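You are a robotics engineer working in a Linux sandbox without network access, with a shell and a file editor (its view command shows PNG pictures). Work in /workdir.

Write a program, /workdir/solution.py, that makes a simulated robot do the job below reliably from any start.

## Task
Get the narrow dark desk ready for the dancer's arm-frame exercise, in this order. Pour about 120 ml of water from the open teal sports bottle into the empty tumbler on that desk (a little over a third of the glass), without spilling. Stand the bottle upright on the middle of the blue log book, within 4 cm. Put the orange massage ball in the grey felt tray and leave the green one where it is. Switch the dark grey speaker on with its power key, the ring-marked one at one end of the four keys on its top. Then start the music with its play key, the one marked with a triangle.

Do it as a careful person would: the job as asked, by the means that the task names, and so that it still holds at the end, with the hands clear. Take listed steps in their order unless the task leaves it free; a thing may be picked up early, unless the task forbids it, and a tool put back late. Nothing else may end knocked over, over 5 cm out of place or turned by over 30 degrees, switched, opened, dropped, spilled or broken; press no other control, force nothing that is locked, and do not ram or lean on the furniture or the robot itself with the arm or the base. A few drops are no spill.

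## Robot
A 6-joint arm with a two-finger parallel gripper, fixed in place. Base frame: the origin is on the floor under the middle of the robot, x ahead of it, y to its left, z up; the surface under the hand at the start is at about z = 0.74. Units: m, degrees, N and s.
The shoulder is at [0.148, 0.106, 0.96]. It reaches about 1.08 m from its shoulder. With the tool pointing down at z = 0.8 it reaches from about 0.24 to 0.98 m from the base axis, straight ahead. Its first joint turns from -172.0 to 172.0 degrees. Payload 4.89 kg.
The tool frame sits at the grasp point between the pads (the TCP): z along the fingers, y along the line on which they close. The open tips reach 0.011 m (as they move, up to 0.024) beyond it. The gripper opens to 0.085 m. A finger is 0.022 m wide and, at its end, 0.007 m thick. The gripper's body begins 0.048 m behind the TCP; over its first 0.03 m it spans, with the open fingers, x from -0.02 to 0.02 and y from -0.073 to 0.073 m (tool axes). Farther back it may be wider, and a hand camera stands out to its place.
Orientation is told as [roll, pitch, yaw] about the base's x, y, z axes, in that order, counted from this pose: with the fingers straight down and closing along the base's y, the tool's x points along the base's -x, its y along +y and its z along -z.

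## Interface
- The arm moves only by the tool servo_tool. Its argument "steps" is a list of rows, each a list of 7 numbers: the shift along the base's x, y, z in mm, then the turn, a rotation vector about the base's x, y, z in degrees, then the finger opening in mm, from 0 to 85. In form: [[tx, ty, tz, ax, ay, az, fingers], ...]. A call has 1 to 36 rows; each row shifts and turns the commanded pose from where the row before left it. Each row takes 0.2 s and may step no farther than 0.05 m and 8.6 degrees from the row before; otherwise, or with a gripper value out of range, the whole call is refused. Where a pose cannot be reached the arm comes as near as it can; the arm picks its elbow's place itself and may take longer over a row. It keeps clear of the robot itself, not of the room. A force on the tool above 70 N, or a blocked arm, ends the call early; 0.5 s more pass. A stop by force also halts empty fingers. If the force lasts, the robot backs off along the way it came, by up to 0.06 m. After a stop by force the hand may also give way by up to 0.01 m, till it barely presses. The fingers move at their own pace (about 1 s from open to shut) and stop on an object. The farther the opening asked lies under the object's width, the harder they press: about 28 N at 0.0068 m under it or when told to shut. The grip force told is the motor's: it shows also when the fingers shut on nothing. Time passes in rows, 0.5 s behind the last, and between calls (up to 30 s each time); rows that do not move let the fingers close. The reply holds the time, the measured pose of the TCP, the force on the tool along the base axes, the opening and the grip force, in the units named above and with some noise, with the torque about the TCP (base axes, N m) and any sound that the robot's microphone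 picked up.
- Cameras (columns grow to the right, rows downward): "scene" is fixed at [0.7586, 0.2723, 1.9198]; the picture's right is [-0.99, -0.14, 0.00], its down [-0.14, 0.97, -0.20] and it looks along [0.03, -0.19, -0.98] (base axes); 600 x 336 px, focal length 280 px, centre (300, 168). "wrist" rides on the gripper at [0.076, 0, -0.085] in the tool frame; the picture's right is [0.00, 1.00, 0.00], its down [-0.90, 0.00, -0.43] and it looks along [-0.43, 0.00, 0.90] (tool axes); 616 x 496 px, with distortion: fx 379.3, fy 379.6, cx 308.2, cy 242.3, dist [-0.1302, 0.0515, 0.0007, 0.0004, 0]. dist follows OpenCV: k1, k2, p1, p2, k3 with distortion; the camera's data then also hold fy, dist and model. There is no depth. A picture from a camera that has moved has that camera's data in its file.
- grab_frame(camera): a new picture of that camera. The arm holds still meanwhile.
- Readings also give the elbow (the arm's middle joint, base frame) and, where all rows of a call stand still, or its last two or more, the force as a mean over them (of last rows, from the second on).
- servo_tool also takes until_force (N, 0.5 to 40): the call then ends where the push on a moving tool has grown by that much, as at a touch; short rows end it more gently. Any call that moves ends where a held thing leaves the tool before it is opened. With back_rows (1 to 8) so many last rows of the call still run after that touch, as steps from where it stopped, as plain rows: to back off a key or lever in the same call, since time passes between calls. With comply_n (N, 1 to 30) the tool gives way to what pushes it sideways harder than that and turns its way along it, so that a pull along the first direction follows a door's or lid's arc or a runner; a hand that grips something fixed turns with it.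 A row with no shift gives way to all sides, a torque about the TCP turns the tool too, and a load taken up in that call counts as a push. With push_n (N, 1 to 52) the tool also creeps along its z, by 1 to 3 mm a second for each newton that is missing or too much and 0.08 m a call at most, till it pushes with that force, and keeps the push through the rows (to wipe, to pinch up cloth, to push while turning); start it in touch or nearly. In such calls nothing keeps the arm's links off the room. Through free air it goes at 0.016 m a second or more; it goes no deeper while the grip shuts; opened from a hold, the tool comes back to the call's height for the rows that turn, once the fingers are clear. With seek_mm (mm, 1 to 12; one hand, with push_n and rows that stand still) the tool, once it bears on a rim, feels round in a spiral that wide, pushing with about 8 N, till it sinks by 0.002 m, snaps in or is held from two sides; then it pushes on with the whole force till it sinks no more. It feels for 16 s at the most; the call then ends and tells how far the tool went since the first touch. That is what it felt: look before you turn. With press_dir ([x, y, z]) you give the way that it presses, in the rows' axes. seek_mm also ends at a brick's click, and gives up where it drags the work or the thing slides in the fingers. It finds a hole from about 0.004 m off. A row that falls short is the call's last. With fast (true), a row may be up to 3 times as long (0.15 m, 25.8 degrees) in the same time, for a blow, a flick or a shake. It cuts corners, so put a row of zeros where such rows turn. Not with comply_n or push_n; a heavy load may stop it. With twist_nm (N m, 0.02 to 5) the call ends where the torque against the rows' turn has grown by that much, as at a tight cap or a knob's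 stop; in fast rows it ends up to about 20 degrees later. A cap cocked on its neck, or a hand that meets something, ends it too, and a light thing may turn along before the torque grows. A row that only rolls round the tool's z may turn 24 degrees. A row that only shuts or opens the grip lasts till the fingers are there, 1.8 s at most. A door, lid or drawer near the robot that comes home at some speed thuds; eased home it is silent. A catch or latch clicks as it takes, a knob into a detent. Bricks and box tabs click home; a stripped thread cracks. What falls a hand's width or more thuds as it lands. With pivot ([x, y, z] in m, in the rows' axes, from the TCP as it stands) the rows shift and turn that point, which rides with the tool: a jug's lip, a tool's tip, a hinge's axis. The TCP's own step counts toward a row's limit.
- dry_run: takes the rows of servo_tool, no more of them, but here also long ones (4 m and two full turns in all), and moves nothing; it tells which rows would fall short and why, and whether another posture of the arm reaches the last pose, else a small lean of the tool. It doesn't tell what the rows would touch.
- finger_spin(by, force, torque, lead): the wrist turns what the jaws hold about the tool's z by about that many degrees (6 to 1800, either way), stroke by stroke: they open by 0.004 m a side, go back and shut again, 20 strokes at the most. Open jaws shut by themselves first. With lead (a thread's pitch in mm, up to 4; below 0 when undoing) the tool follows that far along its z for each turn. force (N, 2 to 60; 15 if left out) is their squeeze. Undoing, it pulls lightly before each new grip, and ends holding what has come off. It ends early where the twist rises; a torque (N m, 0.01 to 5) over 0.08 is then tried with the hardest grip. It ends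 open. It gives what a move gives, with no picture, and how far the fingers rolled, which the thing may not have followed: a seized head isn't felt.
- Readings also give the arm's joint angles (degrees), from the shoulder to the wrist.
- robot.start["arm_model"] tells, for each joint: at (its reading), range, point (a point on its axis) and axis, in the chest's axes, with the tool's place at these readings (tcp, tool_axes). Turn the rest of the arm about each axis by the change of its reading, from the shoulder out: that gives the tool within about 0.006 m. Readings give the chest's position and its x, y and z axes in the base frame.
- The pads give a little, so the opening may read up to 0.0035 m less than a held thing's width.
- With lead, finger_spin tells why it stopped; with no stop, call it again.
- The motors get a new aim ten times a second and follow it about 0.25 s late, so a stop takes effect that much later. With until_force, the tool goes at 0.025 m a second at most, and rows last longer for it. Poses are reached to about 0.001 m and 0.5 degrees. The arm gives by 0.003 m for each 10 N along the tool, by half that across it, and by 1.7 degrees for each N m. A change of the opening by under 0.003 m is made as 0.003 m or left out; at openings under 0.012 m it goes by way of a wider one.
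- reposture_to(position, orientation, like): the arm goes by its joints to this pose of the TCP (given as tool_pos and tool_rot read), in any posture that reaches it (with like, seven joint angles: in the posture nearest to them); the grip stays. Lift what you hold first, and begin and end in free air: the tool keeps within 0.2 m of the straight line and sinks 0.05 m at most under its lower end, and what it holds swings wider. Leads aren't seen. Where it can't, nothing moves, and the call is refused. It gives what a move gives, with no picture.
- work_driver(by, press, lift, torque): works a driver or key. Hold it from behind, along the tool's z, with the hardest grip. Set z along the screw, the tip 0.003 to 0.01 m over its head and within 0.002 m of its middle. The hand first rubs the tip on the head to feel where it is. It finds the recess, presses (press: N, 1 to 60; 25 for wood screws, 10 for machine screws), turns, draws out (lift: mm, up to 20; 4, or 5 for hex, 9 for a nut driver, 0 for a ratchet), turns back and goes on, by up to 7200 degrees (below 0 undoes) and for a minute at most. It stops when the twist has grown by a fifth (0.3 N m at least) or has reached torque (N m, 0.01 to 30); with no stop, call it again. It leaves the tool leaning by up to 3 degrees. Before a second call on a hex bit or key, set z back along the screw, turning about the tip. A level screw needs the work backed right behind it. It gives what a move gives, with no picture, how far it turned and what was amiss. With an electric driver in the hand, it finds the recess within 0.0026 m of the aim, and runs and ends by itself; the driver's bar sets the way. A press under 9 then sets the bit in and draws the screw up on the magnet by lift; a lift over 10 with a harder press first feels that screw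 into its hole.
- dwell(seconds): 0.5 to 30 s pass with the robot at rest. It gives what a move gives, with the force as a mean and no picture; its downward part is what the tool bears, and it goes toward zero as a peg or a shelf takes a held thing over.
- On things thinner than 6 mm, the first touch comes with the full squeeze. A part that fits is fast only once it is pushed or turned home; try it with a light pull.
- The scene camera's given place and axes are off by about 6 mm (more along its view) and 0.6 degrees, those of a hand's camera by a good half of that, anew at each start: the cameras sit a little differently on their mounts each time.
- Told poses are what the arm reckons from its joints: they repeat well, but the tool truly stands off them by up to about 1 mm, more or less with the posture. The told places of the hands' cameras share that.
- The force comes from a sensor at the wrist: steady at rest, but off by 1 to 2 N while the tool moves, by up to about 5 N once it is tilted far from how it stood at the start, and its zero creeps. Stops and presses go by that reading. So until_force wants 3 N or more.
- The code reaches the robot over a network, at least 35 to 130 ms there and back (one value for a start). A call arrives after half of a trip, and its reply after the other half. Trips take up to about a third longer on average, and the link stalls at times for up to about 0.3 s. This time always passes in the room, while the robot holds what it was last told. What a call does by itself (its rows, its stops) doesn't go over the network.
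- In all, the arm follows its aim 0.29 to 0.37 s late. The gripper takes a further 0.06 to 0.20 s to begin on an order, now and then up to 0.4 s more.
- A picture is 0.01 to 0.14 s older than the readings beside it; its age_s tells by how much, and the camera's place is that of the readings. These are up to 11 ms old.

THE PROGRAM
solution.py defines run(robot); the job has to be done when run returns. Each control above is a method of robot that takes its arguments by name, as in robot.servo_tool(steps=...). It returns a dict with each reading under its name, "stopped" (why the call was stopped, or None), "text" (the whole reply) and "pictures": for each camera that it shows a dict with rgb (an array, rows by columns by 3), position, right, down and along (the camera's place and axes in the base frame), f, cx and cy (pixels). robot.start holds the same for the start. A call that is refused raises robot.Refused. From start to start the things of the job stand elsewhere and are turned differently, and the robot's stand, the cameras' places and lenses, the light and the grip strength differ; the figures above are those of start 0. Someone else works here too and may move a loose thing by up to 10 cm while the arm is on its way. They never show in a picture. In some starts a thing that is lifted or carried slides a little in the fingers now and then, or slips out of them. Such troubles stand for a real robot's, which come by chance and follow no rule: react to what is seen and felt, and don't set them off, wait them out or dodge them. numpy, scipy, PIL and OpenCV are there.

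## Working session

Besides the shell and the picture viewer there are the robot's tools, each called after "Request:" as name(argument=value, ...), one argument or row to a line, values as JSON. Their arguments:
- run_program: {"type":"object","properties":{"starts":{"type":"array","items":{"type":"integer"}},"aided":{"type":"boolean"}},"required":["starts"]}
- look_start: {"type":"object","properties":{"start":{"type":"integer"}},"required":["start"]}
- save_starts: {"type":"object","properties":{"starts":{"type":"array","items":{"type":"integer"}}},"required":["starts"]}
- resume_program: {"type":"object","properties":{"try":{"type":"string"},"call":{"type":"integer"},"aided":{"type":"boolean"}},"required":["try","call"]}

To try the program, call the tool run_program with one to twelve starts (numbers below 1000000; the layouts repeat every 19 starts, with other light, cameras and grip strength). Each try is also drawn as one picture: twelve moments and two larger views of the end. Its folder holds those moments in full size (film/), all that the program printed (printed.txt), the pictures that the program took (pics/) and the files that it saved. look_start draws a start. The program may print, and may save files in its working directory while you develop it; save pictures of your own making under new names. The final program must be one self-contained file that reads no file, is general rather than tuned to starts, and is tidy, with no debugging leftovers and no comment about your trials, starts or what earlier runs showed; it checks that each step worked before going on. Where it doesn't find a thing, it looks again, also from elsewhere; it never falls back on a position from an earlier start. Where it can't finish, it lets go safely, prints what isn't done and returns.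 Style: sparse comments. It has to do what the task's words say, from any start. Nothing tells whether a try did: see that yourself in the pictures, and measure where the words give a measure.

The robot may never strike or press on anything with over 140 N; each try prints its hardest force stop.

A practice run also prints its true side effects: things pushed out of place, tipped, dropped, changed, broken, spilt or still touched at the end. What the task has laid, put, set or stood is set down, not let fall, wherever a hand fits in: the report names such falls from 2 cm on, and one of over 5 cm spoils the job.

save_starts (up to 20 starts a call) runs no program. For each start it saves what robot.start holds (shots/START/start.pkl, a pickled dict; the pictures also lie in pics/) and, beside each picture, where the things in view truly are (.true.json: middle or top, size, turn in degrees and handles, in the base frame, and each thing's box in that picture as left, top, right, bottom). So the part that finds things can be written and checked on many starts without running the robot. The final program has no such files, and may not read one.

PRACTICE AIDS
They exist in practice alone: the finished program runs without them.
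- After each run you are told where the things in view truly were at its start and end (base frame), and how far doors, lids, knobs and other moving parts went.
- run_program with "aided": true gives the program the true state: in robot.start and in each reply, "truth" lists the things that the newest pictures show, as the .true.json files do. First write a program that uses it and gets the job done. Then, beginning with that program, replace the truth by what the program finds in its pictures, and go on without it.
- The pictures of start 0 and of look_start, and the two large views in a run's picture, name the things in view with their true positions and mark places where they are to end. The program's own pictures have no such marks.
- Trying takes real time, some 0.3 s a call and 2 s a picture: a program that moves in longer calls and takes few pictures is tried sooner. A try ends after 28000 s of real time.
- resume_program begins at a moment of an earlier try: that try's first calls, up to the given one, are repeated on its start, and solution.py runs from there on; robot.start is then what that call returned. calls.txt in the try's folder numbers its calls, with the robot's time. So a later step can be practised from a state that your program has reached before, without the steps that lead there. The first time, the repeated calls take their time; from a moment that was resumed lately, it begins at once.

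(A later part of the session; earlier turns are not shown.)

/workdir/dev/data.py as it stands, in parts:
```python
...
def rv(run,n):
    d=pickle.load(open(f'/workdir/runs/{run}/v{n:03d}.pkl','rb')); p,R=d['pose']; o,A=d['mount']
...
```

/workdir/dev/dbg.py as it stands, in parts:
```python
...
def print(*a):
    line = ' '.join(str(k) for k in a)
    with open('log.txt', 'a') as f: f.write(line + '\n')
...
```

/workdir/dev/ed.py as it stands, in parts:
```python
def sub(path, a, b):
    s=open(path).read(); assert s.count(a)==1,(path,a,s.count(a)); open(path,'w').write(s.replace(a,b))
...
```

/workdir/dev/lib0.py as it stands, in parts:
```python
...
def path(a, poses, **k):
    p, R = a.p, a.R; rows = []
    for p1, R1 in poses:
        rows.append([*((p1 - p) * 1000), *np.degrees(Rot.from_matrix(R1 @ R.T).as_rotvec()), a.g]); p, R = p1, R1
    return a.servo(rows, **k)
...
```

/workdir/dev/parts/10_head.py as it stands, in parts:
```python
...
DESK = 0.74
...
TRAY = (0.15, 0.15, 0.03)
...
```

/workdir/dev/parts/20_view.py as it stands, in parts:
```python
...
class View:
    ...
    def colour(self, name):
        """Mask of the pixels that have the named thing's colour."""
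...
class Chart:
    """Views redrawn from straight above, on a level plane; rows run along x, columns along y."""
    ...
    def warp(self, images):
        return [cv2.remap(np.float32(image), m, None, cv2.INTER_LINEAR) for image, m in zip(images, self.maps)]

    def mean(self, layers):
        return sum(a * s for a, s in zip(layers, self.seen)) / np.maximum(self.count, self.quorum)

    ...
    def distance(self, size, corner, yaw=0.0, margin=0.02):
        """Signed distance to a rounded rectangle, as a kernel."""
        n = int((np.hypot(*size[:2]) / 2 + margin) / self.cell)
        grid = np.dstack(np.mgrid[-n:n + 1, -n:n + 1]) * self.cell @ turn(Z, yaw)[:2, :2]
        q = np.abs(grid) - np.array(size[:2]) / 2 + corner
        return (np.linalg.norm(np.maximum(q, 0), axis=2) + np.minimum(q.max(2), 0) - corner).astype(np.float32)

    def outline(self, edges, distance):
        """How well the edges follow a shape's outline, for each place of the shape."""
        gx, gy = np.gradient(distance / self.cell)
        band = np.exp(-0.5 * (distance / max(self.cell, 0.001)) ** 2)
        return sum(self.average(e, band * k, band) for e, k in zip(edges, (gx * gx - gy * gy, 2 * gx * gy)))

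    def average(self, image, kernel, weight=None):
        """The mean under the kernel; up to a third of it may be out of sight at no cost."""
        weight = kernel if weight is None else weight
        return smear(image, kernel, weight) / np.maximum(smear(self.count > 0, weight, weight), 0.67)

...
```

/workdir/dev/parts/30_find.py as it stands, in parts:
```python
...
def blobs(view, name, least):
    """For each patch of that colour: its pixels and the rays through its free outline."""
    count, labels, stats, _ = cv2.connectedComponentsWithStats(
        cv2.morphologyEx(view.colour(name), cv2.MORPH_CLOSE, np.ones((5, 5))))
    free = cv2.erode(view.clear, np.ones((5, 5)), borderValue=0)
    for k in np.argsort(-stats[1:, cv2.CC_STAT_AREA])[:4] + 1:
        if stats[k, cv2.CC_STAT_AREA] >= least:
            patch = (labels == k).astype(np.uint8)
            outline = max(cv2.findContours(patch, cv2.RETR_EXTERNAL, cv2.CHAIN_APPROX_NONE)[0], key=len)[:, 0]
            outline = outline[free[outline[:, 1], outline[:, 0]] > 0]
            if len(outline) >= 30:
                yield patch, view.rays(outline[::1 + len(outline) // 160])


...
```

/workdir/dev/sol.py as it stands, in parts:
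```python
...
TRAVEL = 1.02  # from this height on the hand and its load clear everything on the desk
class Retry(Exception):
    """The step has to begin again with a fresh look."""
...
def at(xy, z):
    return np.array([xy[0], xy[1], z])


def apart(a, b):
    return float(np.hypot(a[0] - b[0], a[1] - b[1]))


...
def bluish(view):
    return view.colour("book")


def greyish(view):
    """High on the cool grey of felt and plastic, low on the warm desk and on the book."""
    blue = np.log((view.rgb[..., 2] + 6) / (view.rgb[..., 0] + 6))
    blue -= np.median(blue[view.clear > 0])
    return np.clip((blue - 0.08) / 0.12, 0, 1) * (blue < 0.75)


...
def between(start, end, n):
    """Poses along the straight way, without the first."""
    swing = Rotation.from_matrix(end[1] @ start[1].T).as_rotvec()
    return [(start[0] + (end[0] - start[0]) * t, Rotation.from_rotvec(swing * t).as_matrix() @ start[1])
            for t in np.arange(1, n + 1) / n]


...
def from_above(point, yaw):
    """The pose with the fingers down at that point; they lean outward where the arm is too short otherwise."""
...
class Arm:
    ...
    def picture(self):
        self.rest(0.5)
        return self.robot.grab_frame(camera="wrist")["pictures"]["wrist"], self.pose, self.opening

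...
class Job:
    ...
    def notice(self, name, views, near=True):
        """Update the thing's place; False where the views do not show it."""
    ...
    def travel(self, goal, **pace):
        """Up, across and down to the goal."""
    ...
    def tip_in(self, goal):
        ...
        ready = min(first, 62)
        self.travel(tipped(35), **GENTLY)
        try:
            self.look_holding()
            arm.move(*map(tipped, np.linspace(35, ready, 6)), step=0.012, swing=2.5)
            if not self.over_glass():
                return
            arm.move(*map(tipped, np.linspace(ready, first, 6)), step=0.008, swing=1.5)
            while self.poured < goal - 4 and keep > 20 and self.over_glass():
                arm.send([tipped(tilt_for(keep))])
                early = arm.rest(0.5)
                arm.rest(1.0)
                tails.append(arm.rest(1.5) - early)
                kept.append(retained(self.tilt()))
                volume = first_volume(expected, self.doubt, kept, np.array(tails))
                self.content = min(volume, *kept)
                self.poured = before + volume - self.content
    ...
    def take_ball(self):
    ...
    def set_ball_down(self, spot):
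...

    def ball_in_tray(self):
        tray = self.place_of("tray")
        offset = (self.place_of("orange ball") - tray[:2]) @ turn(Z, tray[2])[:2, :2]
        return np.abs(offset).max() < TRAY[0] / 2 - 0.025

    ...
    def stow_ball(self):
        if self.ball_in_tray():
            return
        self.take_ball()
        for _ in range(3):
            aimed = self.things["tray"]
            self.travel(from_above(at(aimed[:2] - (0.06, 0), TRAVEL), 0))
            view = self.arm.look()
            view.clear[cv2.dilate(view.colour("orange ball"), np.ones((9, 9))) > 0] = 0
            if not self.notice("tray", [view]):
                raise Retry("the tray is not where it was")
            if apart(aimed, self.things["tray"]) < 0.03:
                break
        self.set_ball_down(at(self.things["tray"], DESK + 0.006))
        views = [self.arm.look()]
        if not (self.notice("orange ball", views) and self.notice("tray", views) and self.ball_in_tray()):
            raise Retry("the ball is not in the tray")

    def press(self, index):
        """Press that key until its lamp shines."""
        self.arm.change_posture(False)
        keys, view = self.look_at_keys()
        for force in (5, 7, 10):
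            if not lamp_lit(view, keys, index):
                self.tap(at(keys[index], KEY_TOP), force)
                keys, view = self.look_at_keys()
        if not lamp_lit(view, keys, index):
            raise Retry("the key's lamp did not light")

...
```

```bash
cd /workdir/dev; cat parts/40_plan.py parts/50_arm.py; cat dbg.py; cat build.sh; cat ed.py
```

```text
# ---------------------------------------------------------------- reach and clearance

SHOULDER = np.array([0.06, 0, 0.96])
UPPER_ARM, FOREARM, SIDEWAYS, WRIST, HAND = 0.425, 0.392, 0.134, 0.1, 0.242
JOINT_LOW, JOINT_HIGH = np.array([[-170, -95, 2, -66, -170, -175], [170, 112, 164, 273, 170, 175]])
BOTTLE_SKIN = np.concatenate([circle(np.interp(h, *BOTTLE.T) + 0.003 * (h == 0.19), h, 16)
                              for h in (0, .03, .06, .09, .12, .156, .166, .178, .19, .208)])


def solve_arm(position, axes, flipped):
    """Joint angles in degrees and spheres that cover the links, or None out of reach."""
    wrist = position - HAND * axes[:, 2]
    w = wrist - SHOULDER
    if np.hypot(w[0], w[1]) < SIDEWAYS + 0.03:
        return None
    pan = np.arctan2(w[1], w[0]) - np.arcsin(SIDEWAYS / np.hypot(w[0], w[1]))
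    out, left = np.array([np.cos(pan), np.sin(pan), 0]), np.array([-np.sin(pan), np.cos(pan), 0])
    bend = np.arccos(np.clip(axes[:, 2] @ left, -0.9999, 0.9999)) * (-1 if flipped else 1)
    normal = (axes[:, 2] - left * np.cos(bend)) / np.sin(bend)
    pitch = np.arctan2(-normal @ out, -normal[2])
    link = out * np.cos(pitch) - Z * np.sin(pitch)
    k = w - WRIST * link
    cosine = ((k @ out) ** 2 + k[2] ** 2 - UPPER_ARM ** 2 - FOREARM ** 2) / (2 * UPPER_ARM * FOREARM)
    if abs(cosine) > 1:
        return None
    elbow = np.arccos(cosine)
    lift = np.arctan2(k @ out, k[2]) - np.arctan2(FOREARM * np.sin(elbow), UPPER_ARM + FOREARM * cosine)
    roll = np.arctan2(axes[:, 1] @ link, -axes[:, 0] @ link)
    joint = SHOULDER + UPPER_ARM * (out * np.sin(lift) + Z * np.cos(lift))
    knuckle = wrist - WRIST * link
    parts = ((wrist - 0.025 * axes[:, 2], wrist + 0.155 * axes[:, 2], 0.044, 8),
             (wrist, knuckle - 0.025 * link, 0.046, 4), (knuckle, knuckle - 0.155 * left, 0.048, 5),
             (knuckle - 0.127 * left, joint, 0.052, 9), (joint, joint + 0.14 * left, 0.066, 4))
    spheres = np.concatenate([np.c_[a + np.outer(np.arange(n) / (n - 1), b - a), np.full(n, r)]
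                              for a, b, r, n in parts])
    return np.degrees([pan, lift, elbow, lift + elbow - pitch, bend, roll]), spheres


def hand_spheres(opening):
    half = opening / 2
    one = np.array([(0, half + .004, .003, .012), (0, half + .006, -.014, .013), (0, half + .012, -.036, .019),
                    (0, .052, -.06, .023), (0, .02, -.07, .025), (.076, .025, -.1, .024), (.05, .008, -.11, .03)])
    return np.concatenate([one, one * [1, -1, 1, 1]])


class Room:
    """What is known of the desk and of the things on it."""

    def __init__(self):
        self.desk = None
        self.things = {}

    def solids(self, ignore):
        """Rows of x, y, yaw, length, width, corner radius and top."""
        rows = [(0.035, -0.04, 0, 0.27, 0.345, 0, 0.8), (-0.065, -0.165, 0, 0.05, 0.05, 0.025, 3.0),
                (0.06, 0, 0, 0.16, 0.16, 0.08, 1.03)]
        for name, place in self.things.items():
            if name in ignore:
                continue
            if name == "speaker":
                row = place[3] - place[0]
                rows.append((*place.mean(0), np.degrees(np.arctan2(row[1], row[0])), 0.19, 0.115, 0, KEY_TOP))
            elif name in ("book", "tray"):
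                size = BOOK if name == "book" else TRAY
                rows.append((*place, *size[:2], 0, DESK + size[2]))
            else:
                top, r = {"bottle": (0.22, 0.035), "tumbler": GLASS[-1]}.get(name, (2 * BALL_R, BALL_R))
                rows.append((*place, 0, 2 * r, 2 * r, r, DESK + top))
        return np.array(rows)

    def margin(self, poses, flipped, hold=None, ignore=(), opening=0.085, lowest=DESK):
        """The least room, in metres, along these poses; joints near a limit count as a lack of room."""
        spheres, least = [], np.inf
        hand = hand_spheres(opening if hold is None else 0.07)
        if hold is not None:
            hand = np.r_[hand, np.c_[hold[0] + BOTTLE_SKIN @ hold[1].T, np.zeros(len(BOTTLE_SKIN))]]
        for position, axes in poses:
            solved = solve_arm(position, axes, flipped)
            if solved is None:
                return -1.0
            angles, links = solved
            spare = min((angles - JOINT_LOW).min(), (JOINT_HIGH - angles).min(), angles[2] - 8, abs(angles[4]) - 15)
            least = min(least, 0.002 * (spare - 2))
            spheres += [links, np.c_[position + hand[:, :3] @ axes.T, hand[:, 3]]]
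        x, y, z, radius = np.concatenate(spheres).T
        cx, cy, yaw, length, width, corner, top = self.solids(ignore).T[..., None]
        c, s = np.cos(np.radians(yaw)), np.sin(np.radians(yaw))
        u = np.abs((x - cx) * c + (y - cy) * s) - length / 2 + corner
        v = np.abs((y - cy) * c - (x - cx) * s) - width / 2 + corner
        side = np.hypot(np.maximum(u, 0), np.maximum(v, 0)) + np.minimum(np.maximum(u, v), 0) - corner
        gap = np.hypot(np.maximum(side, 0), np.maximum(z - top, 0)) + np.minimum(np.maximum(side, z - top), 0)
        wall = np.polyval(self.desk[1], y) - x
        surface = np.where(x + radius > np.polyval(self.desk[0], y) - 0.02, z - lowest, 1)
        return min(least, (np.minimum(gap.min(0), np.minimum(wall, surface)) - radius).min())


def between(start, end, n):
    """Poses along the straight way, without the first."""
    swing = Rotation.from_matrix(end[1] @ start[1].T).as_rotvec()
    return [(start[0] + (end[0] - start[0]) * t, Rotation.from_rotvec(swing * t).as_matrix() @ start[1])
            for t in np.arange(1, n + 1) / n]


def around(start, end, n=8):
    """Poses along a way on which the wrist goes round the robot's base."""
    ends = []
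    for position, axes in (start, end):
        w = position - HAND * axes[:, 2] - SHOULDER
        ends.append(np.array([np.arctan2(w[1], w[0]), np.hypot(w[0], w[1])]))
    poses = []
    for k, (position, axes) in enumerate(between(start, end, n)):
        phi, radius = ends[0] + (ends[1] - ends[0]) * (k + 1) / n
        xy = SHOULDER[:2] + radius * np.array([np.cos(phi), np.sin(phi)]) + HAND * axes[:2, 2]
        poses.append((at(xy, position[2]), axes))
    return poses


def from_above(point, yaw):
    """The pose with the fingers down at that point; they lean outward where the arm is too short otherwise."""
    out = at(point - SHOULDER, 0)
    span = 0.975 * (UPPER_ARM + FOREARM)
    reach = np.hypot(np.sqrt(span ** 2 - (point[2] + HAND - SHOULDER[2]) ** 2) + WRIST, SIDEWAYS)
    lean = np.degrees(np.arcsin(np.clip((np.linalg.norm(out) - reach) / HAND, 0, 0.6)))
    return point, turn(np.cross(unit(out), Z), lean) @ turn(Z, yaw) @ DOWN


def bearing(xy):
    return np.degrees(np.arctan2(xy[1] - SHOULDER[1], xy[0] - SHOULDER[0]))


def best_of(options, least=0.004, enough=0.035):
    """Of (room, cost, plan), the plan with enough room at the least cost."""
    options = [o for o in options if o[0] > least]
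    if not options:
        raise Retry("no clear way for the arm")
    return max(options, key=lambda o: min(o[0], enough) - o[1])[2]


# ---------------------------------------------------------------- the bottle and its water

def holding_pose(hold, point, place, heading, tip=0.0, dip=0.0):
    """The tool pose that brings this point of the bottle to that place; a positive tip is to the left."""
    attitude = turn(Z, heading) @ turn(Y, dip) @ turn(X, -tip)
    axes = attitude @ hold[1].T
    return place - attitude @ point - axes @ hold[0], axes


def pouring_pose(hold, glass, heading, side, tilt, floor):
    """The lip over the glass, as low as the rim and the given floor allow."""
    short, (top, lip) = 0.008, BOTTLE[-1]
    height = np.linspace(0, top, 105)
    wider = np.interp(height, *BOTTLE.T) + 0.003 * (np.abs(height - 0.19) < 0.003) - lip
    c, s = np.cos(np.radians(tilt)), np.sin(np.radians(tilt))
    back, drop = short + (top - height) * s - wider * c, (top - height) * c + wider * s
    z = max(DESK + GLASS[-1, 0] + 0.009 + drop[back < GLASS[-1, 1] + 0.007].max(), floor + drop.max())
    place = at(glass, z) - turn(Z, heading) @ Y * side * short
    return holding_pose(hold, np.array([0, side * lip, top]), place, heading, side * tilt)


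def retained(tilt):
    """The millilitres that the bottle can keep at this tilt."""
    height, step = np.linspace(BOTTLE_INSIDE[0, 0], BOTTLE_INSIDE[-1, 0], 400, retstep=True)
    radius = np.interp(height, *BOTTLE_INSIDE.T)
    dry = np.clip((radius[-1] - (height[-1] - height) / np.tan(np.radians(tilt))) / radius, -1, 1)
    return 1e6 * step * np.sum(radius ** 2 * (np.arccos(dry) - dry * np.sqrt(1 - dry ** 2)))


def tilt_for(millilitres):
    tilts = np.arange(96.0, 30.0, -0.5)
    return float(np.interp(millilitres, [retained(t) for t in tilts], tilts))


def first_volume(expected, doubt, kept, tails):
    """What the bottle held, from what was expected and from how it grew lighter after each step of tilt."""
    volume = expected + np.arange(-200.0, 200.0)
    gone = np.maximum(volume[:, None] - np.minimum.accumulate(kept), 0)
    late = (TAIL_SHARE * NEWTON_PER_ML * np.diff(gone, prepend=0) - tails) / 0.04
    misfit = ((volume - expected) / doubt) ** 2 + 5 * np.log1p(late ** 2 / 4).sum(1)
    return float(np.average(volume, weights=np.exp((misfit.min() - misfit) / 2)))


# ---------------------------------------------------------------- choosing the ways

HEADINGS = np.arange(-75.0, 106.0, 7.5)
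YAWS = np.arange(-100.0, 101.0, 10)


def dense(poses, n=3):
    return [poses[0]] + [p for a, b in zip(poses, poses[1:]) for p in between(a, b, n)]


def plan_bottle_grasp(room, base, prefer=None):
    """Two poses to look from, then the grasp."""
    xy, options = room.things["bottle"], []
    for heading in HEADINGS:
        back, grasp = -turn(Z, heading) @ X, at(xy, base + GRIP_HEIGHT)
        for dip in (0, 12):
            for standoff in (0.07, 0.04):
                way = [(grasp + (standoff + 0.03) * back + 0.17 * Z, level(heading, 15)),
                       (grasp + standoff * back + 0.05 * Z, level(heading, dip)), (grasp, level(heading, dip))]
                cost = 1e-4 * abs(heading - (bearing(xy) if prefer is None else prefer)) + 6e-4 * dip - 0.1 * standoff
                options.append((room.margin(dense(way), True, ignore=["bottle"]), cost, (heading, way)))
    return best_of(options)


def plan_peek(room, hold, camera, target, distance, prefer, axes_now):
    """A pose in which the bottle leans aside, above the low things, and the camera sees the target past it."""
    options = []
    for heading, side, dip, more in product(HEADINGS, (-1, 1), (0, 12, 24, 36), (0, 0.04)):
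        axes = holding_pose(hold, np.zeros(3), target, heading, side * (45 - dip / 3), dip)[1]
        sight = axes @ [-0.196, -0.5 * side, 0.844]
        position = target - axes @ camera - (distance + more) * sight
        way = dense([(at(position, max(position[2], TRAVEL)), axes), (position, axes)], 2)
        cost = 1e-4 * abs(heading - prefer) + 0.06 * abs(sight[2] + 0.72) + 0.1 * more + 5e-5 * angle(axes_now, axes)
        options.append((room.margin(way, True, hold, lowest=DESK + 0.07), cost, way[-1]))
    return best_of(options, 0.012, 0.03)


def plan_pour(room, hold, axes):
    """Heading, side and lowest height of the bottle for the pour."""
    glass, options = room.things["tumbler"], []
    for heading in HEADINGS:
        for side in (-1, 1):
            for floor in (DESK + 0.03, DESK + 0.05, DESK + 0.08):
                way = [pouring_pose(hold, glass, heading, side, tilt, floor) for tilt in (0, 30, 55, 70, 82, 94)]
                margin = min(room.margin(way, True, hold, ["tumbler"]), room.margin(way, True, opening=0.07) + 0.01)
                cost = 1e-4 * abs(heading - bearing(glass)) + 0.3 * floor + 3e-5 * angle(axes, way[2][1])
                options.append((margin, cost, (heading, side, floor)))
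    return best_of(options, 0.008, 0.028)


def plan_set_down(room, hold, foot):
    """The heading at which the bottle can be stood there and left."""
    options = []
    for heading in HEADINGS:
        position, axes = holding_pose(hold, np.zeros(3), foot, heading)
        way = [(at(position, TRAVEL), axes), (position - 0.005 * Z, axes), *leaving(position, axes)]
        options.append((room.margin(dense(way), True), 1e-4 * abs(heading - bearing(foot)), heading))
    return best_of(options)


def leaving(position, axes):
    back = -at(unit(axes[:2, 2]), 0)
    return [(position + 0.05 * back + 0.04 * Z, axes), (position + 0.09 * back + 0.16 * Z, axes)]


def plan_yaw(room, point, ignore, prefer=None, opening=0.085):
    """The yaw at which the hand can go straight down to that point."""
    options = []
    for yaw in YAWS:
        way = dense([from_above(at(point, TRAVEL), yaw), from_above(point, yaw)], 8)
        cost = 1e-4 * abs(yaw - (bearing(point) if prefer is None else prefer))
        options.append((room.margin(way, False, ignore=ignore, opening=opening, lowest=DESK - 0.03), cost, yaw))
    return best_of(options, 0.0)


# ---------------------------------------------------------------- the arm

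class Arm:
    def __init__(self, robot):
        self.robot, self.reading = robot, robot.start
        self.aim = self.pose
        self.fingers = 85.0
        self.flipped = False
        self.gripping = False
        self.mount, self.calibrated, self.balance = None, False, 1.0

    @property
    def pose(self):
        turned = Rotation.from_euler("xyz", self.reading["tool_rot"], degrees=True).as_matrix()
        return np.array(self.reading["tool_pos"], float), turned @ DOWN

    @property
    def opening(self):
        return self.reading["opening"]

    def send(self, poses, **options):
        """One servo call; True where it ended at a touch that was asked for."""
        rows = []
        for position, axes in poses:
            swing = Rotation.from_matrix(axes @ self.aim[1].T).as_rotvec(degrees=True)
            rows.append([float(k) for k in (*(position - self.aim[0]) * 1000, *swing, self.fingers)])
            self.aim = position, axes
        self.reading = self.robot.servo_tool(steps=rows, **options)
        stopped = self.reading["stopped"]
        off, skew = np.linalg.norm(self.pose[0] - self.aim[0]), angle(self.pose[1], self.aim[1])
        if stopped or off > 0.004 or skew > 1.7:
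            self.aim = self.pose
        if self.gripping and self.opening < 0.045:
            self.gripping = False
            raise Retry("the thing slipped out of the fingers")
        if stopped and "until_force" in options and "force" in stopped:
            return True
        if stopped or off > 0.012 or skew > 4.5:
            raise Retry(stopped or "the arm fell short")
        return False

    def move(self, *waypoints, step=0.04, swing=7.0, **options):
        """Through the waypoints, easing in and out, by at most step metres and swing degrees a row."""
        points = [self.aim, *waypoints]
        lengths = [max(np.linalg.norm(b[0] - a[0]) / step, angle(a[1], b[1]) / swing, 1e-6)
                   for a, b in zip(points, points[1:])]
        marks, done = np.r_[0, np.cumsum(lengths)], 0.0
        while done < marks[-1] - 1e-9:
            span = min(marks[-1] - done, 32.0)
            n = 1 if span < 0.3 else int(np.ceil(span)) + 2
            pace = np.minimum(np.minimum(np.arange(1, n + 1), np.arange(n, 0, -1)), 3)
            poses = []
            for t in done + span * np.cumsum(pace) / pace.sum():
                k = min(np.searchsorted(marks, t) - 1, len(lengths) - 1)
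                share = (t - marks[k]) / lengths[k]
                a, b = points[k], points[k + 1]
                part = Rotation.from_matrix(b[1] @ a[1].T).as_rotvec() * share
                poses.append((a[0] + (b[0] - a[0]) * share, Rotation.from_rotvec(part).as_matrix() @ a[1]))
            if self.send(poses, **options):
                return True
            done += span
        return False

    def shift(self, offset, **options):
        return self.move((self.aim[0] + offset, self.aim[1]), **options)

    def touch(self, depth, force):
        """Slowly down, by depth at most; True at a touch."""
        n = int(np.ceil(depth / 0.002))
        rows = between(self.aim, (self.aim[0] - depth * Z, self.aim[1]), n)
        return any(self.send(rows[k:k + 36], until_force=force) for k in range(0, n, 36))

    def grip(self, millimetres):
        self.fingers, self.gripping = millimetres, False
        self.send([self.aim])
        for _ in range(4):
            before = self.opening
            self.rest(0.5)
            if abs(self.opening - before) < 0.0005:
                break

    def rest(self, seconds):
        """Hold still; gives the mean upward force."""
        self.reading = self.robot.dwell(seconds=seconds)
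        return self.reading["mean force"][2]

    def weigh(self):
        """The upward force, averaged over stops from above and from below."""
        forces = []
        for way in (1, -1) * 2:
            self.shift(0.008 * way * Z)
            forces.append(self.rest(0.5))
        return np.mean(forces)

    def picture(self):
        self.rest(0.5)
        return self.robot.grab_frame(camera="wrist")["pictures"]["wrist"], self.pose, self.opening

    def view(self, picture, pose, opening):
        view = View(picture, pose[0] + pose[1] @ self.mount[0], self.mount[1] @ pose[1].T, self.balance)
        view.hide_hand(*pose, opening)
        return view

    def look(self):
        return self.view(*self.picture())

    def change_posture(self, flipped):
        """Between fingers-down work and level work with the wrist turned over, high above the desk."""
        if flipped == self.flipped:
            return
        stations = {False: (np.array([0.5, 0, 1.2]), DOWN), True: (np.array([0.62, 0.1, 1.15]), level(10))}
        self.move(*around(self.aim, stations[self.flipped]))
        position, axes = stations[flipped]
        angles = np.insert(solve_arm(position, axes, flipped)[0], 2, 0)
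        with warnings.catch_warnings():
            warnings.simplefilter("ignore")
            orientation = Rotation.from_matrix(axes @ DOWN).as_euler("xyz", degrees=True)
        self.reading = self.robot.reposture_to(position=position.tolist(), orientation=orientation.tolist(),
                                               like=angles.tolist())
        self.aim, self.flipped = self.pose, self.reading["joint angles"][5] < 0
        if self.flipped != flipped:
            raise Retry("the wrist did not turn over")




# ---- development wrapper
import pickle, traceback, time as _time
np.set_printoptions(precision=4, suppress=True, linewidth=200)
_n = [0]
import builtins, re as _re
def print(*a):
    line = ' '.join(str(k) for k in a)
    with open('log.txt', 'a') as f: f.write(line + '\n')
    if _re.match('FAKE|Trouble|The tumbler|Done|Not done|The hand|MOVED', line): builtins.print(line[:200])
def _wrap(cls, name, show):
    f = getattr(cls, name)
    def g(self, *a, **k):
        r = f(self, *a, **k); show(self, a, r); return r
    setattr(cls, name, g)
def _view(self, a, r):
    _n[0] += 1
    pickle.dump(dict(picture=a[0], pose=a[1], opening=a[2], mount=self.mount, time=self.reading['time']), open(f'v{_n[0]:03d}.pkl', 'wb'))
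    r.n = _n[0]
_wrap(Arm, 'view', _view)
_wrap(Job, 'notice', lambda s, a, r: print(f"t={s.arm.reading['time']} v{[v.n for v in a[1]]} {a[0]}", r, np.ravel(s.things.get(a[0]))[:8] if r else ''))
_fh = find_hold
def find_hold(v, p, a, g, standing=False):
    r = _fh(v, p, a, g, standing)
    if not standing: print(f"  hold v{v.n}", *((r[0], (r[1] @ Z).round(3)) if r else ('NONE',)))
    return r
_wrap(Arm, 'touch', lambda s, a, r: print(f"  touch {r} {s.pose[0]} {s.reading['ft_force']} heard={s.reading.get('heard')}"))
_wrap(Arm, 'grip', lambda s, a, r: print(f"  grip {a} {s.opening} {s.reading['grasp_force']}"))
def _spy(name):
    f = globals()[name]
    def g(*a, **k):
        r = f(*a, **k); print("   ", name, (round(r[0], 2), r[1]) if name in ("find_glass", "find_box") else r); return r
    globals()[name] = g
for _k in ('find_glass', 'find_box', 'plan_pour', 'plan_set_down', 'plan_yaw', 'lamp_lit'): _spy(_k)
_send = Arm.send
def _send2(self, poses, **o):
    try:
        r = _send(self, poses, **o)
    except Retry:
        print('  SEND FAILED', self.reading['text'], poses[-1][0]); raise
    if self.reading.get('heard'): print('  heard', self.reading['heard'], self.reading['time'])
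    return r
Arm.send = _send2

_fv = first_volume
def first_volume(e, d, kept, tails):
    r = _fv(e, d, kept, tails); print("STEP", round(kept[-1]), round(tails[-1], 3), round(r), round(e)); return r
_fw = find_water
def find_water(v, g):
    r = _fw(v, g); print("LEVEL", v.n, g, r); return r
_gauge = Job.gauge
def _gauge2(self):
    p = self.poured; _gauge(self)
    if p: print("POURED model %.0f now %.0f content %.0f doubt %.0f" % (p, self.poured, self.content, self.doubt))
Job.gauge = _gauge2
_wrap(Job, 'weigh_water', lambda s, a, r: print("WEIGHED", round(r)))
_notice = Job.notice
_last = {}
def _notice2(self, name, *a, **k):
    r = _notice(self, name, *a, **k)
    if r:
        p = self.things[name]; p = p.mean(0) if p.ndim == 2 else p[:2]
        if name in _last and apart(_last[name], p) > .015 and not (name in ('bottle', 'orange ball') and self.taken_from is not None and apart(self.taken_from, _last[name]) < .01):
            print("MOVED", name, _last[name], p, self.arm.reading['time'])
        _last[name] = p.copy()
    return r
Job.notice = _notice2
#!/bin/bash
cd /workdir/dev; cat parts/*.py > sol.py; if [ -n "$1" ]; then cat sol.py $1 > ../solution.py; else cp sol.py ../solution.py; fi
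def sub(path, a, b):
    s=open(path).read(); assert s.count(a)==1,(path,a,s.count(a)); open(path,'w').write(s.replace(a,b))
def between(path, start, end, new):
    s=open(path).read(); i=s.index(start); j=s.index(end,i); open(path,'w').write(s[:i]+new+s[j:])
H,V,F,P,A,J=['/workdir/dev/parts/'+k for k in ('10_head.py','20_view.py','30_find.py','40_plan.py','50_arm.py','60_job.py')]
```

```bash
cd /workdir; grep -nE "tray|ball|Trouble|find_box" runs/014_start1002/log.txt | tail -30; for s in 1001 1003 1004 1006 1008; do grep -E "tray|find_box" runs/014_start$s/log.txt | tail -4; done; cat dev/data.py; cat dev/vs.py
```

```text
7:    find_box (1.71, array([ 0.813,  0.004, 72.   ]))
8:t=12.7 v[1, 2, 3] tray True [ 0.813  0.004 72.   ]
14:fake orange ball [0.6696 0.1019]
15:fake tray [ 0.8017 -0.0903]
92:    find_box (1.76, array([ 0.8322,  0.2374, 80.    ]))
96:    find_box (1.73, array([ 0.8322,  0.2374, 80.    ]))
103:    find_box (1.7, array([ 0.8322,  0.2374, 80.    ]))
106:t=274.7 v[35] orange ball True [0.5786 0.0783]
107:t=274.7 v[35] green ball False 
109:t=278.2 v[36] orange ball True [0.5784 0.0782]
110:t=278.2 v[36] green ball False 
112:t=281.7 v[37] orange ball True [0.5785 0.0785]
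113:t=281.7 v[37] green ball False 
115:t=284.7 v[38] orange ball True [0.5783 0.0784]
116:t=284.7 v[38] green ball False 
118:    find_box (1.72, array([ 0.8137,  0.0037, 72.    ]))
119:t=294.7 v[39] tray True [ 0.8137  0.0037 72.    ]
120:    find_box (1.59, array([ 0.8117,  0.0037, 72.    ]))
121:t=298.3 v[40] tray True [ 0.8117  0.0037 72.    ]
125:t=312.1 v[41] orange ball True [0.8134 0.0042]
126:    find_box (1.33, array([ 0.8157,  0.1957, 80.    ]))
127:t=312.1 v[41] tray True [ 0.8157  0.1957 80.    ]
128:MOVED tray [0.8117 0.0037] [0.8157 0.1957] 312.1
129:Trouble: the ball is not in the tray
133:t=330.0 v[42, 43, 44] orange ball True [0.8152 0.0045]
134:t=330.0 v[42, 43, 44] green ball True [ 0.6195 -0.2471]
135:    find_box (1.71, array([ 0.831,  0.238, 80.   ]))
137:    find_box (1.44, array([ 0.813,  0.004, 72.   ]))
138:t=330.0 v[42, 43, 44] tray True [ 0.813  0.004 72.   ]
139:MOVED tray [0.8157 0.1957] [0.813 0.004] 330.0
    find_box (1.77, array([ 0.8677, -0.0461, 48.    ]))
t=294.6 v[42] tray True [ 0.8677 -0.0461 48.    ]
    find_box (1.16, array([ 0.8697, -0.0461, 48.    ]))
t=308.5 v[43] tray True [ 0.8697 -0.0461 48.    ]
    find_box (1.75, array([ 0.786 ,  0.0513, 64.    ]))
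t=314.6 v[45] tray True [ 0.786   0.0513 64.    ]
    find_box (1.17, array([ 0.788 ,  0.0493, 64.    ]))
t=327.9 v[46] tray True [ 0.788   0.0493 64.    ]
    find_box (1.8, array([ 0.8228,  0.0925, 24.    ]))
t=283.1 v[39] tray True [ 0.8228  0.0925 24.    ]
    find_box (1.22, array([ 0.8228,  0.0925, 24.    ]))
t=296.8 v[40] tray True [ 0.8228  0.0925 24.    ]
    find_box (1.69, array([ 0.672, -0.017, 60.   ]))
t=385.0 v[50] tray True [ 0.672 -0.017 60.   ]
    find_box (1.35, array([ 0.672, -0.017, 60.   ]))
t=399.0 v[51] tray True [ 0.672 -0.017 60.   ]
    find_box (1.67, array([ 0.8092, -0.0844,  8.    ]))
t=310.2 v[43] tray True [ 0.8092 -0.0844  8.    ]
    find_box (1.22, array([ 0.8092, -0.0844,  4.    ]))
t=324.6 v[44] tray True [ 0.8092 -0.0844  4.    ]
import glob,pickle,numpy as np,cv2,os
os.system('cat /workdir/dev/parts/*.py > /workdir/dev/sol.py')
from sol import *
from common import load,save,sheet
def rpy(r): return Rotation.from_euler('xyz',r,degrees=True).as_matrix()@DOWN
def dataset(s,run='005'):
    d=load(s); fs=sorted(glob.glob(f'/workdir/runs/{run}_start{s}/f*wrist*.pkl')); rs=[pickle.load(open(f,'rb')) for f in fs]
    (o,A),good=calibrate(d['pictures']['wrist'],np.array(d['tool_pos']),rpy(d['tool_rot']),[d['pictures']['wrist']['rgb']]+[r['pictures']['wrist']['rgb'] for r in rs[:3]])
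    assert good
    V={}; T={}
    for f,r in zip(fs,rs):
        p,R=r['pose']; v=View(r['pictures']['wrist'],p+R@o,A@R.T); v.hide_hand(p,R,.0853); V.setdefault(f.split('_')[-1][:-4],[]).append(v)
        for t in r['truth']: T[t['name']+('G' if t['name']=='massage ball' and t['yaw']==180 else '')]=t
    return V,T
import functools
@functools.cache
def bal(run): return white_balance([pickle.load(open(f'/workdir/runs/{run}/v{n:03d}.pkl','rb'))['picture']['rgb'] for n in (1,2,3)])
def rv(run,n):
    d=pickle.load(open(f'/workdir/runs/{run}/v{n:03d}.pkl','rb')); p,R=d['pose']; o,A=d['mount']
    v=View(d['picture'],p+R@o,A@R.T,bal(run)); v.picture=d['picture']; v.hide_hand(p,R,d['opening']); v.pose=d['pose']; v.opening=d['opening']; return v
import sys,pickle
from common import *
run=sys.argv[1]; ns=[int(k) for k in sys.argv[2].split(',')]
ims=[]
for n in ns:
    im=pickle.load(open(f'/workdir/runs/{run}/v{n:03d}.pkl','rb'))['picture']['rgb'].copy(); cv2.putText(im,str(n),(5,20),0,.7,(255,255,0),2); ims.append(im)
S=sheet(ims,min(3,len(ims)))
if len(sys.argv)>3: S=cv2.resize(S,None,fx=float(sys.argv[3]),fy=float(sys.argv[3]),interpolation=cv2.INTER_AREA)
save('a.png',S)
```

```bash
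cd /workdir/dev; cat > tb.py <<'E'
from data import *
import re,sys
for d in sorted(glob.glob('/workdir/runs/01[24]_start*')):
    run=os.path.basename(d); L=open(d+'/log.txt').read()
    out=[]
    for m in re.finditer(r't=\S+ v\[([\d, ]+)\] tray True \[(.*?)\]',L):
        ns=[int(k) for k in m.group(1).split(',')]
        books=re.findall(r'book True \[(.*?)\]',L[:m.start()])
        book=np.array(books[-1].split(),float); tray=np.array(m.group(2).split(),float)
        vs=[rv(run,n) for n in ns]
        desk=(np.array([0,.3]),np.array([0,1.1]))
        # score of the tray shape at the tray and at the book
        def sc(c):
            chart=Chart(vs,c[:2]-.2,c[:2]+.2,DESK+TRAY[2],.003)
            edges,like=chart.edges(.04),chart.mean(chart.warp([greyish(v) for v in vs]))
            ok=np.linalg.norm(chart.points[...,:2]-c[:2],axis=2)<.07; best=-1
            for yaw in np.arange(0,90,4.):
                dist=chart.distance(TRAY,.02,yaw)
                s=chart.outline(edges,dist)+chart.average(like,dist<0)-.5*chart.average(like,(dist>.004)&(dist<.02))
                best=max(best,s[ok].max())
            return best
        out.append(f'{ns[0]}: {sc(tray):.2f}/{sc(book):.2f}')
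    print(run,*out)
E
python3 tb.py
```

```text
012_start101 1: 1.77/1.34 34: 1.18/0.50
012_start202 1: 1.65/1.41 48: 1.30/0.82
012_start303 1: 1.74/1.47 37: 1.18/0.55
012_start404 1: 1.76/1.28 35: 1.20/1.31
012_start5002 1: 1.77/1.23 35: 1.25/1.21
012_start505 1: 1.75/1.37 25: 1.74/1.29 46: 1.19/1.15
012_start606 1: 1.73/1.16 36: 1.09/0.88
012_start707 1: 1.58/1.26 37: 1.60/0.83 43: 1.59/0.80 49: 1.18/1.16
012_start808 1: 1.63/1.38 37: 1.32/0.02
012_start909 1: 1.72/1.10 34: 1.21/1.00
014_start1001 1: 1.54/1.17 41: 1.61/0.03 42: 1.24/0.86 43: 1.09/0.07
014_start1002 1: 1.71/1.48 39: 1.36/1.31 40: 1.12/1.08 41: 1.40/1.39 42: 1.42/0.94
014_start1003 1: 1.68/1.21 44: 1.22/0.95 45: 1.22/1.02 46: 1.13/0.96
014_start1004 1: 1.74/1.39 38: 1.60/1.23 39: 1.24/0.98 40: 1.17/1.13
014_start1006 1: 1.73/1.45 36: 1.73/1.44 50: 1.18/0.57 51: 1.30/0.06
014_start1008 1: 1.71/1.19 42: 1.63/0.85 43: 1.18/1.08 44: 1.15/0.69
```

```bash
cd /workdir/dev; cat > tb2.py <<'E'
from data import *
import re,sys
def grey2(v): return greyish(v)*(1-v.colour("book"))
for d in sorted(glob.glob('/workdir/runs/01[124]_start*')):
    run=os.path.basename(d); L=open(d+'/log.txt').read()
    out=[]
    for m in re.finditer(r't=\S+ v\[([\d, ]+)\] tray True \[(.*?)\]',L):
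        ns=[int(k) for k in m.group(1).split(',')]
        books=re.findall(r'book True \[(.*?)\]',L[:m.start()])
        book=np.array(books[-1].split(),float); tray=np.array(m.group(2).split(),float)
        vs=[rv(run,n) for n in ns]
        for v in vs: v.clear[cv2.dilate(v.colour("orange ball"), np.ones((9, 9))) > 0] = 0
        def sc(c,tint):
            chart=Chart(vs,c[:2]-.2,c[:2]+.2,DESK+TRAY[2],.003)
            edges,like=chart.edges(.04),chart.mean(chart.warp([tint(v) for v in vs]))
            ok=np.linalg.norm(chart.points[...,:2]-c[:2],axis=2)<.07; best=-1
            for yaw in np.arange(0,90,4.):
                dist=chart.distance(TRAY,.02,yaw)
                s=chart.outline(edges,dist)+chart.average(like,dist<0)-.5*chart.average(like,(dist>.004)&(dist<.02))
                best=max(best,s[ok].max())
            return best
        out.append(f'{ns[0]}: {sc(tray,greyish):.2f}/{sc(book,greyish):.2f}>{sc(tray,grey2):.2f}/{sc(book,grey2):.2f}')
    print(run,*out)
E
python3 tb2.py
```

```text
011_start1045 1: 1.62/1.29>1.62/0.56 33: 1.78/0.29>1.78/0.25
011_start120 1: 1.73/1.34>1.73/0.62 32: 1.66/0.62>1.66/0.50
011_start233 1: 1.75/1.22>1.75/0.52 34: 1.76/1.23>1.76/0.73
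011_start32 1: 1.51/1.17>1.51/0.65 31: 1.65/0.90>1.65/0.57
011_start37 1: 1.73/1.46>1.73/0.69 36: 1.75/0.78>1.75/0.52
011_start5002 1: 1.77/1.24>1.77/0.56 15: 1.76/1.23>1.76/0.56 36: 1.76/1.22>1.76/0.56 57: 1.76/1.23>1.76/0.55 78: 1.76/1.19>1.76/0.55
012_start101 1: 1.77/1.34>1.77/0.62 34: 1.60/0.51>1.60/0.44
012_start202 1: 1.65/1.41>1.65/0.71 48: 1.77/0.82>1.77/0.62
012_start303 1: 1.74/1.47>1.74/0.72 37: 1.64/0.55>1.64/0.39
012_start404 1: 1.76/1.28>1.76/0.60 35: 1.67/1.33>1.67/0.75
012_start5002 1: 1.77/1.23>1.77/0.56 35: 1.75/1.22>1.75/0.73
012_start505 1: 1.75/1.39>1.75/0.68 25: 1.74/1.30>1.74/0.67 46: 1.50/1.17>1.50/0.74
012_start606 1: 1.73/1.16>1.73/0.46 36: 1.22/0.89>1.22/0.58
012_start707 1: 1.59/1.26>1.59/0.59 37: 1.60/0.83>1.60/0.47 43: 1.59/0.81>1.59/0.45 49: 1.60/1.21>1.60/0.76
012_start808 1: 1.64/1.38>1.64/0.66 37: 1.80/0.02>1.80/0.02
012_start909 1: 1.72/1.10>1.72/0.64 34: 1.63/1.01>1.63/0.59
014_start1001 1: 1.54/1.20>1.54/0.63 41: 1.42/0.03>1.42/0.03 42: 1.65/0.89>1.65/0.57 43: 1.16/0.07>1.16/0.07
014_start1002 1: 1.71/1.48>1.71/0.70 39: 1.50/1.39>1.50/0.85 40: 1.43/1.15>1.43/0.64 41: 1.40/1.39>0.80/0.79 42: 1.63/0.94>1.63/0.57
014_start1003 1: 1.68/1.21>1.68/0.54 44: 1.38/0.97>1.38/0.68 45: 1.61/1.08>1.61/0.70 46: 1.22/0.96>1.22/0.61
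014_start1004 1: 1.74/1.39>1.74/0.67 38: 1.78/1.31>1.78/0.79 39: 1.69/1.00>1.69/0.56 40: 1.24/1.13>1.24/0.59
014_start1006 1: 1.73/1.45>1.73/0.71 36: 1.73/1.44>1.73/0.70 50: 1.62/0.57>1.62/0.46 51: 1.41/0.06>1.41/0.06
014_start1008 1: 1.71/1.19>1.71/0.52 42: 1.44/0.88>1.44/0.58 43: 1.45/1.17>1.45/0.70 44: 1.24/0.69>1.24/0.45
```

```bash
cd /workdir/dev; cat > e99.py <<'E'
from ed import *
sub(F,"return np.clip((blue - 0.08) / 0.12, 0, 1) * (blue < 0.75)","return np.clip((blue - 0.08) / 0.12, 0, 1) * (blue < 0.75) * (1 - bluish(view))")
sub(J,"while self.poured < goal - 4 and","while self.poured < goal - 6 and")
between(J,"    def ball_in_tray(self):","    def ball_in_tray(self):",'''    def look_at_tray(self):
        """Find the tray from above, past the orange ball; gives the view."""
        for _ in range(3):
            aimed = self.things["tray"]
            self.travel(from_above(at(aimed[:2] - (0.06, 0), TRAVEL), 0))
            shot = self.arm.picture()
            view = self.arm.view(*shot)
            view.clear[cv2.dilate(view.colour("orange ball"), np.ones((9, 9))) > 0] = 0
            if not self.notice("tray", [view]):
                raise Retry("the tray is not where it was")
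            if apart(aimed, self.things["tray"]) < 0.03:
                break
        return self.arm.view(*shot)

''')
between(J,"        self.take_ball()\n","    def press(self, index):",'''        self.take_ball()
        self.look_at_tray()
        self.set_ball_down(at(self.things["tray"], DESK + 0.006))
        if not (self.notice("orange ball", [self.look_at_tray()]) and self.ball_in_tray()):
            raise Retry("the ball is not in the tray")

''')
E
python3 e99.py; ./build.sh dbg.py; python3 -c "import ast;ast.parse(open('../solution.py').read())"; sed -n '/def look_at_tray/,/def look_at_keys/p' sol.py
```

```text
    def look_at_tray(self):
        """Find the tray from above, past the orange ball; gives the view."""
        for _ in range(3):
            aimed = self.things["tray"]
            self.travel(from_above(at(aimed[:2] - (0.06, 0), TRAVEL), 0))
            shot = self.arm.picture()
            view = self.arm.view(*shot)
            view.clear[cv2.dilate(view.colour("orange ball"), np.ones((9, 9))) > 0] = 0
            if not self.notice("tray", [view]):
                raise Retry("the tray is not where it was")
            if apart(aimed, self.things["tray"]) < 0.03:
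                break
        return self.arm.view(*shot)

    def ball_in_tray(self):
        tray = self.place_of("tray")
        offset = (self.place_of("orange ball") - tray[:2]) @ turn(Z, tray[2])[:2, :2]
        return np.abs(offset).max() < TRAY[0] / 2 - 0.025

    # -- the speaker

    def look_at_keys(self):
```

```bash
cd /workdir/dev; ./build.sh; python3 - <<'E'
import ast,re,collections
src=open('/workdir/solution.py').read(); t=ast.parse(src)
words=collections.Counter(re.findall(r'[A-Za-z_]\w*',src))
names=set()
for n in ast.walk(t):
    if isinstance(n,(ast.FunctionDef,ast.ClassDef)): names.add(n.name)
    if isinstance(n,ast.Name) and isinstance(n.ctx,ast.Store): names.add(n.id)
    if isinstance(n,ast.Attribute) and isinstance(n.ctx,ast.Store): names.add(n.attr)
    if isinstance(n,ast.arg): names.add(n.arg)
print('once:',[n for n in names if words[n]<2])
# per-function unused locals
for f in ast.walk(t):
    if isinstance(f,ast.FunctionDef):
        st={n.id for n in ast.walk(f) if isinstance(n,ast.Name) and isinstance(n.ctx,ast.Store)}|{a.arg for a in f.args.args}
        ld={n.id for n in ast.walk(f) if isinstance(n,ast.Name) and isinstance(n.ctx,ast.Load)}
        if st-ld-{'_','self'}: print(f.name,st-ld-{'_','self'})
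print(max(map(len,src.splitlines())),len(src.splitlines()))
print(re.findall(r'.*(?:open\(|pickle|truth|print\().*',src))
E
tail -c 300 /workdir/solution.py | cat -A | tail -3
```

```text
once: []
blobs {'count'}
near_outline {'count'}
118 1332
['                print(f"The tumbler holds {self.poured:.0f} ml.")', '                print("Trouble:", trouble)', '        print("The hand could not be cleared:", trouble)', '    print("Not done: " + ", ".join(words for _, words in steps) if steps else "Done.")']
    except (Retry, robot.Refused) as trouble:$
        print("The hand could not be cleared:", trouble)$
    print("Not done: " + ", ".join(words for _, words in steps) if steps else "Done.")$
```

```bash
cd /workdir/dev; sed -i 's/    count, labels, stats, _ = cv2.connectedComponentsWithStats/    _, labels, stats, _ = cv2.connectedComponentsWithStats/' parts/30_find.py; ./build.sh; python3 -c "import ast;ast.parse(open('../solution.py').read())"; md5sum ../solution.py; cp ../solution.py final_candidate1.py
```

```text
4bb201ffb20e6173caa3e107ec573356  ../solution.py
```

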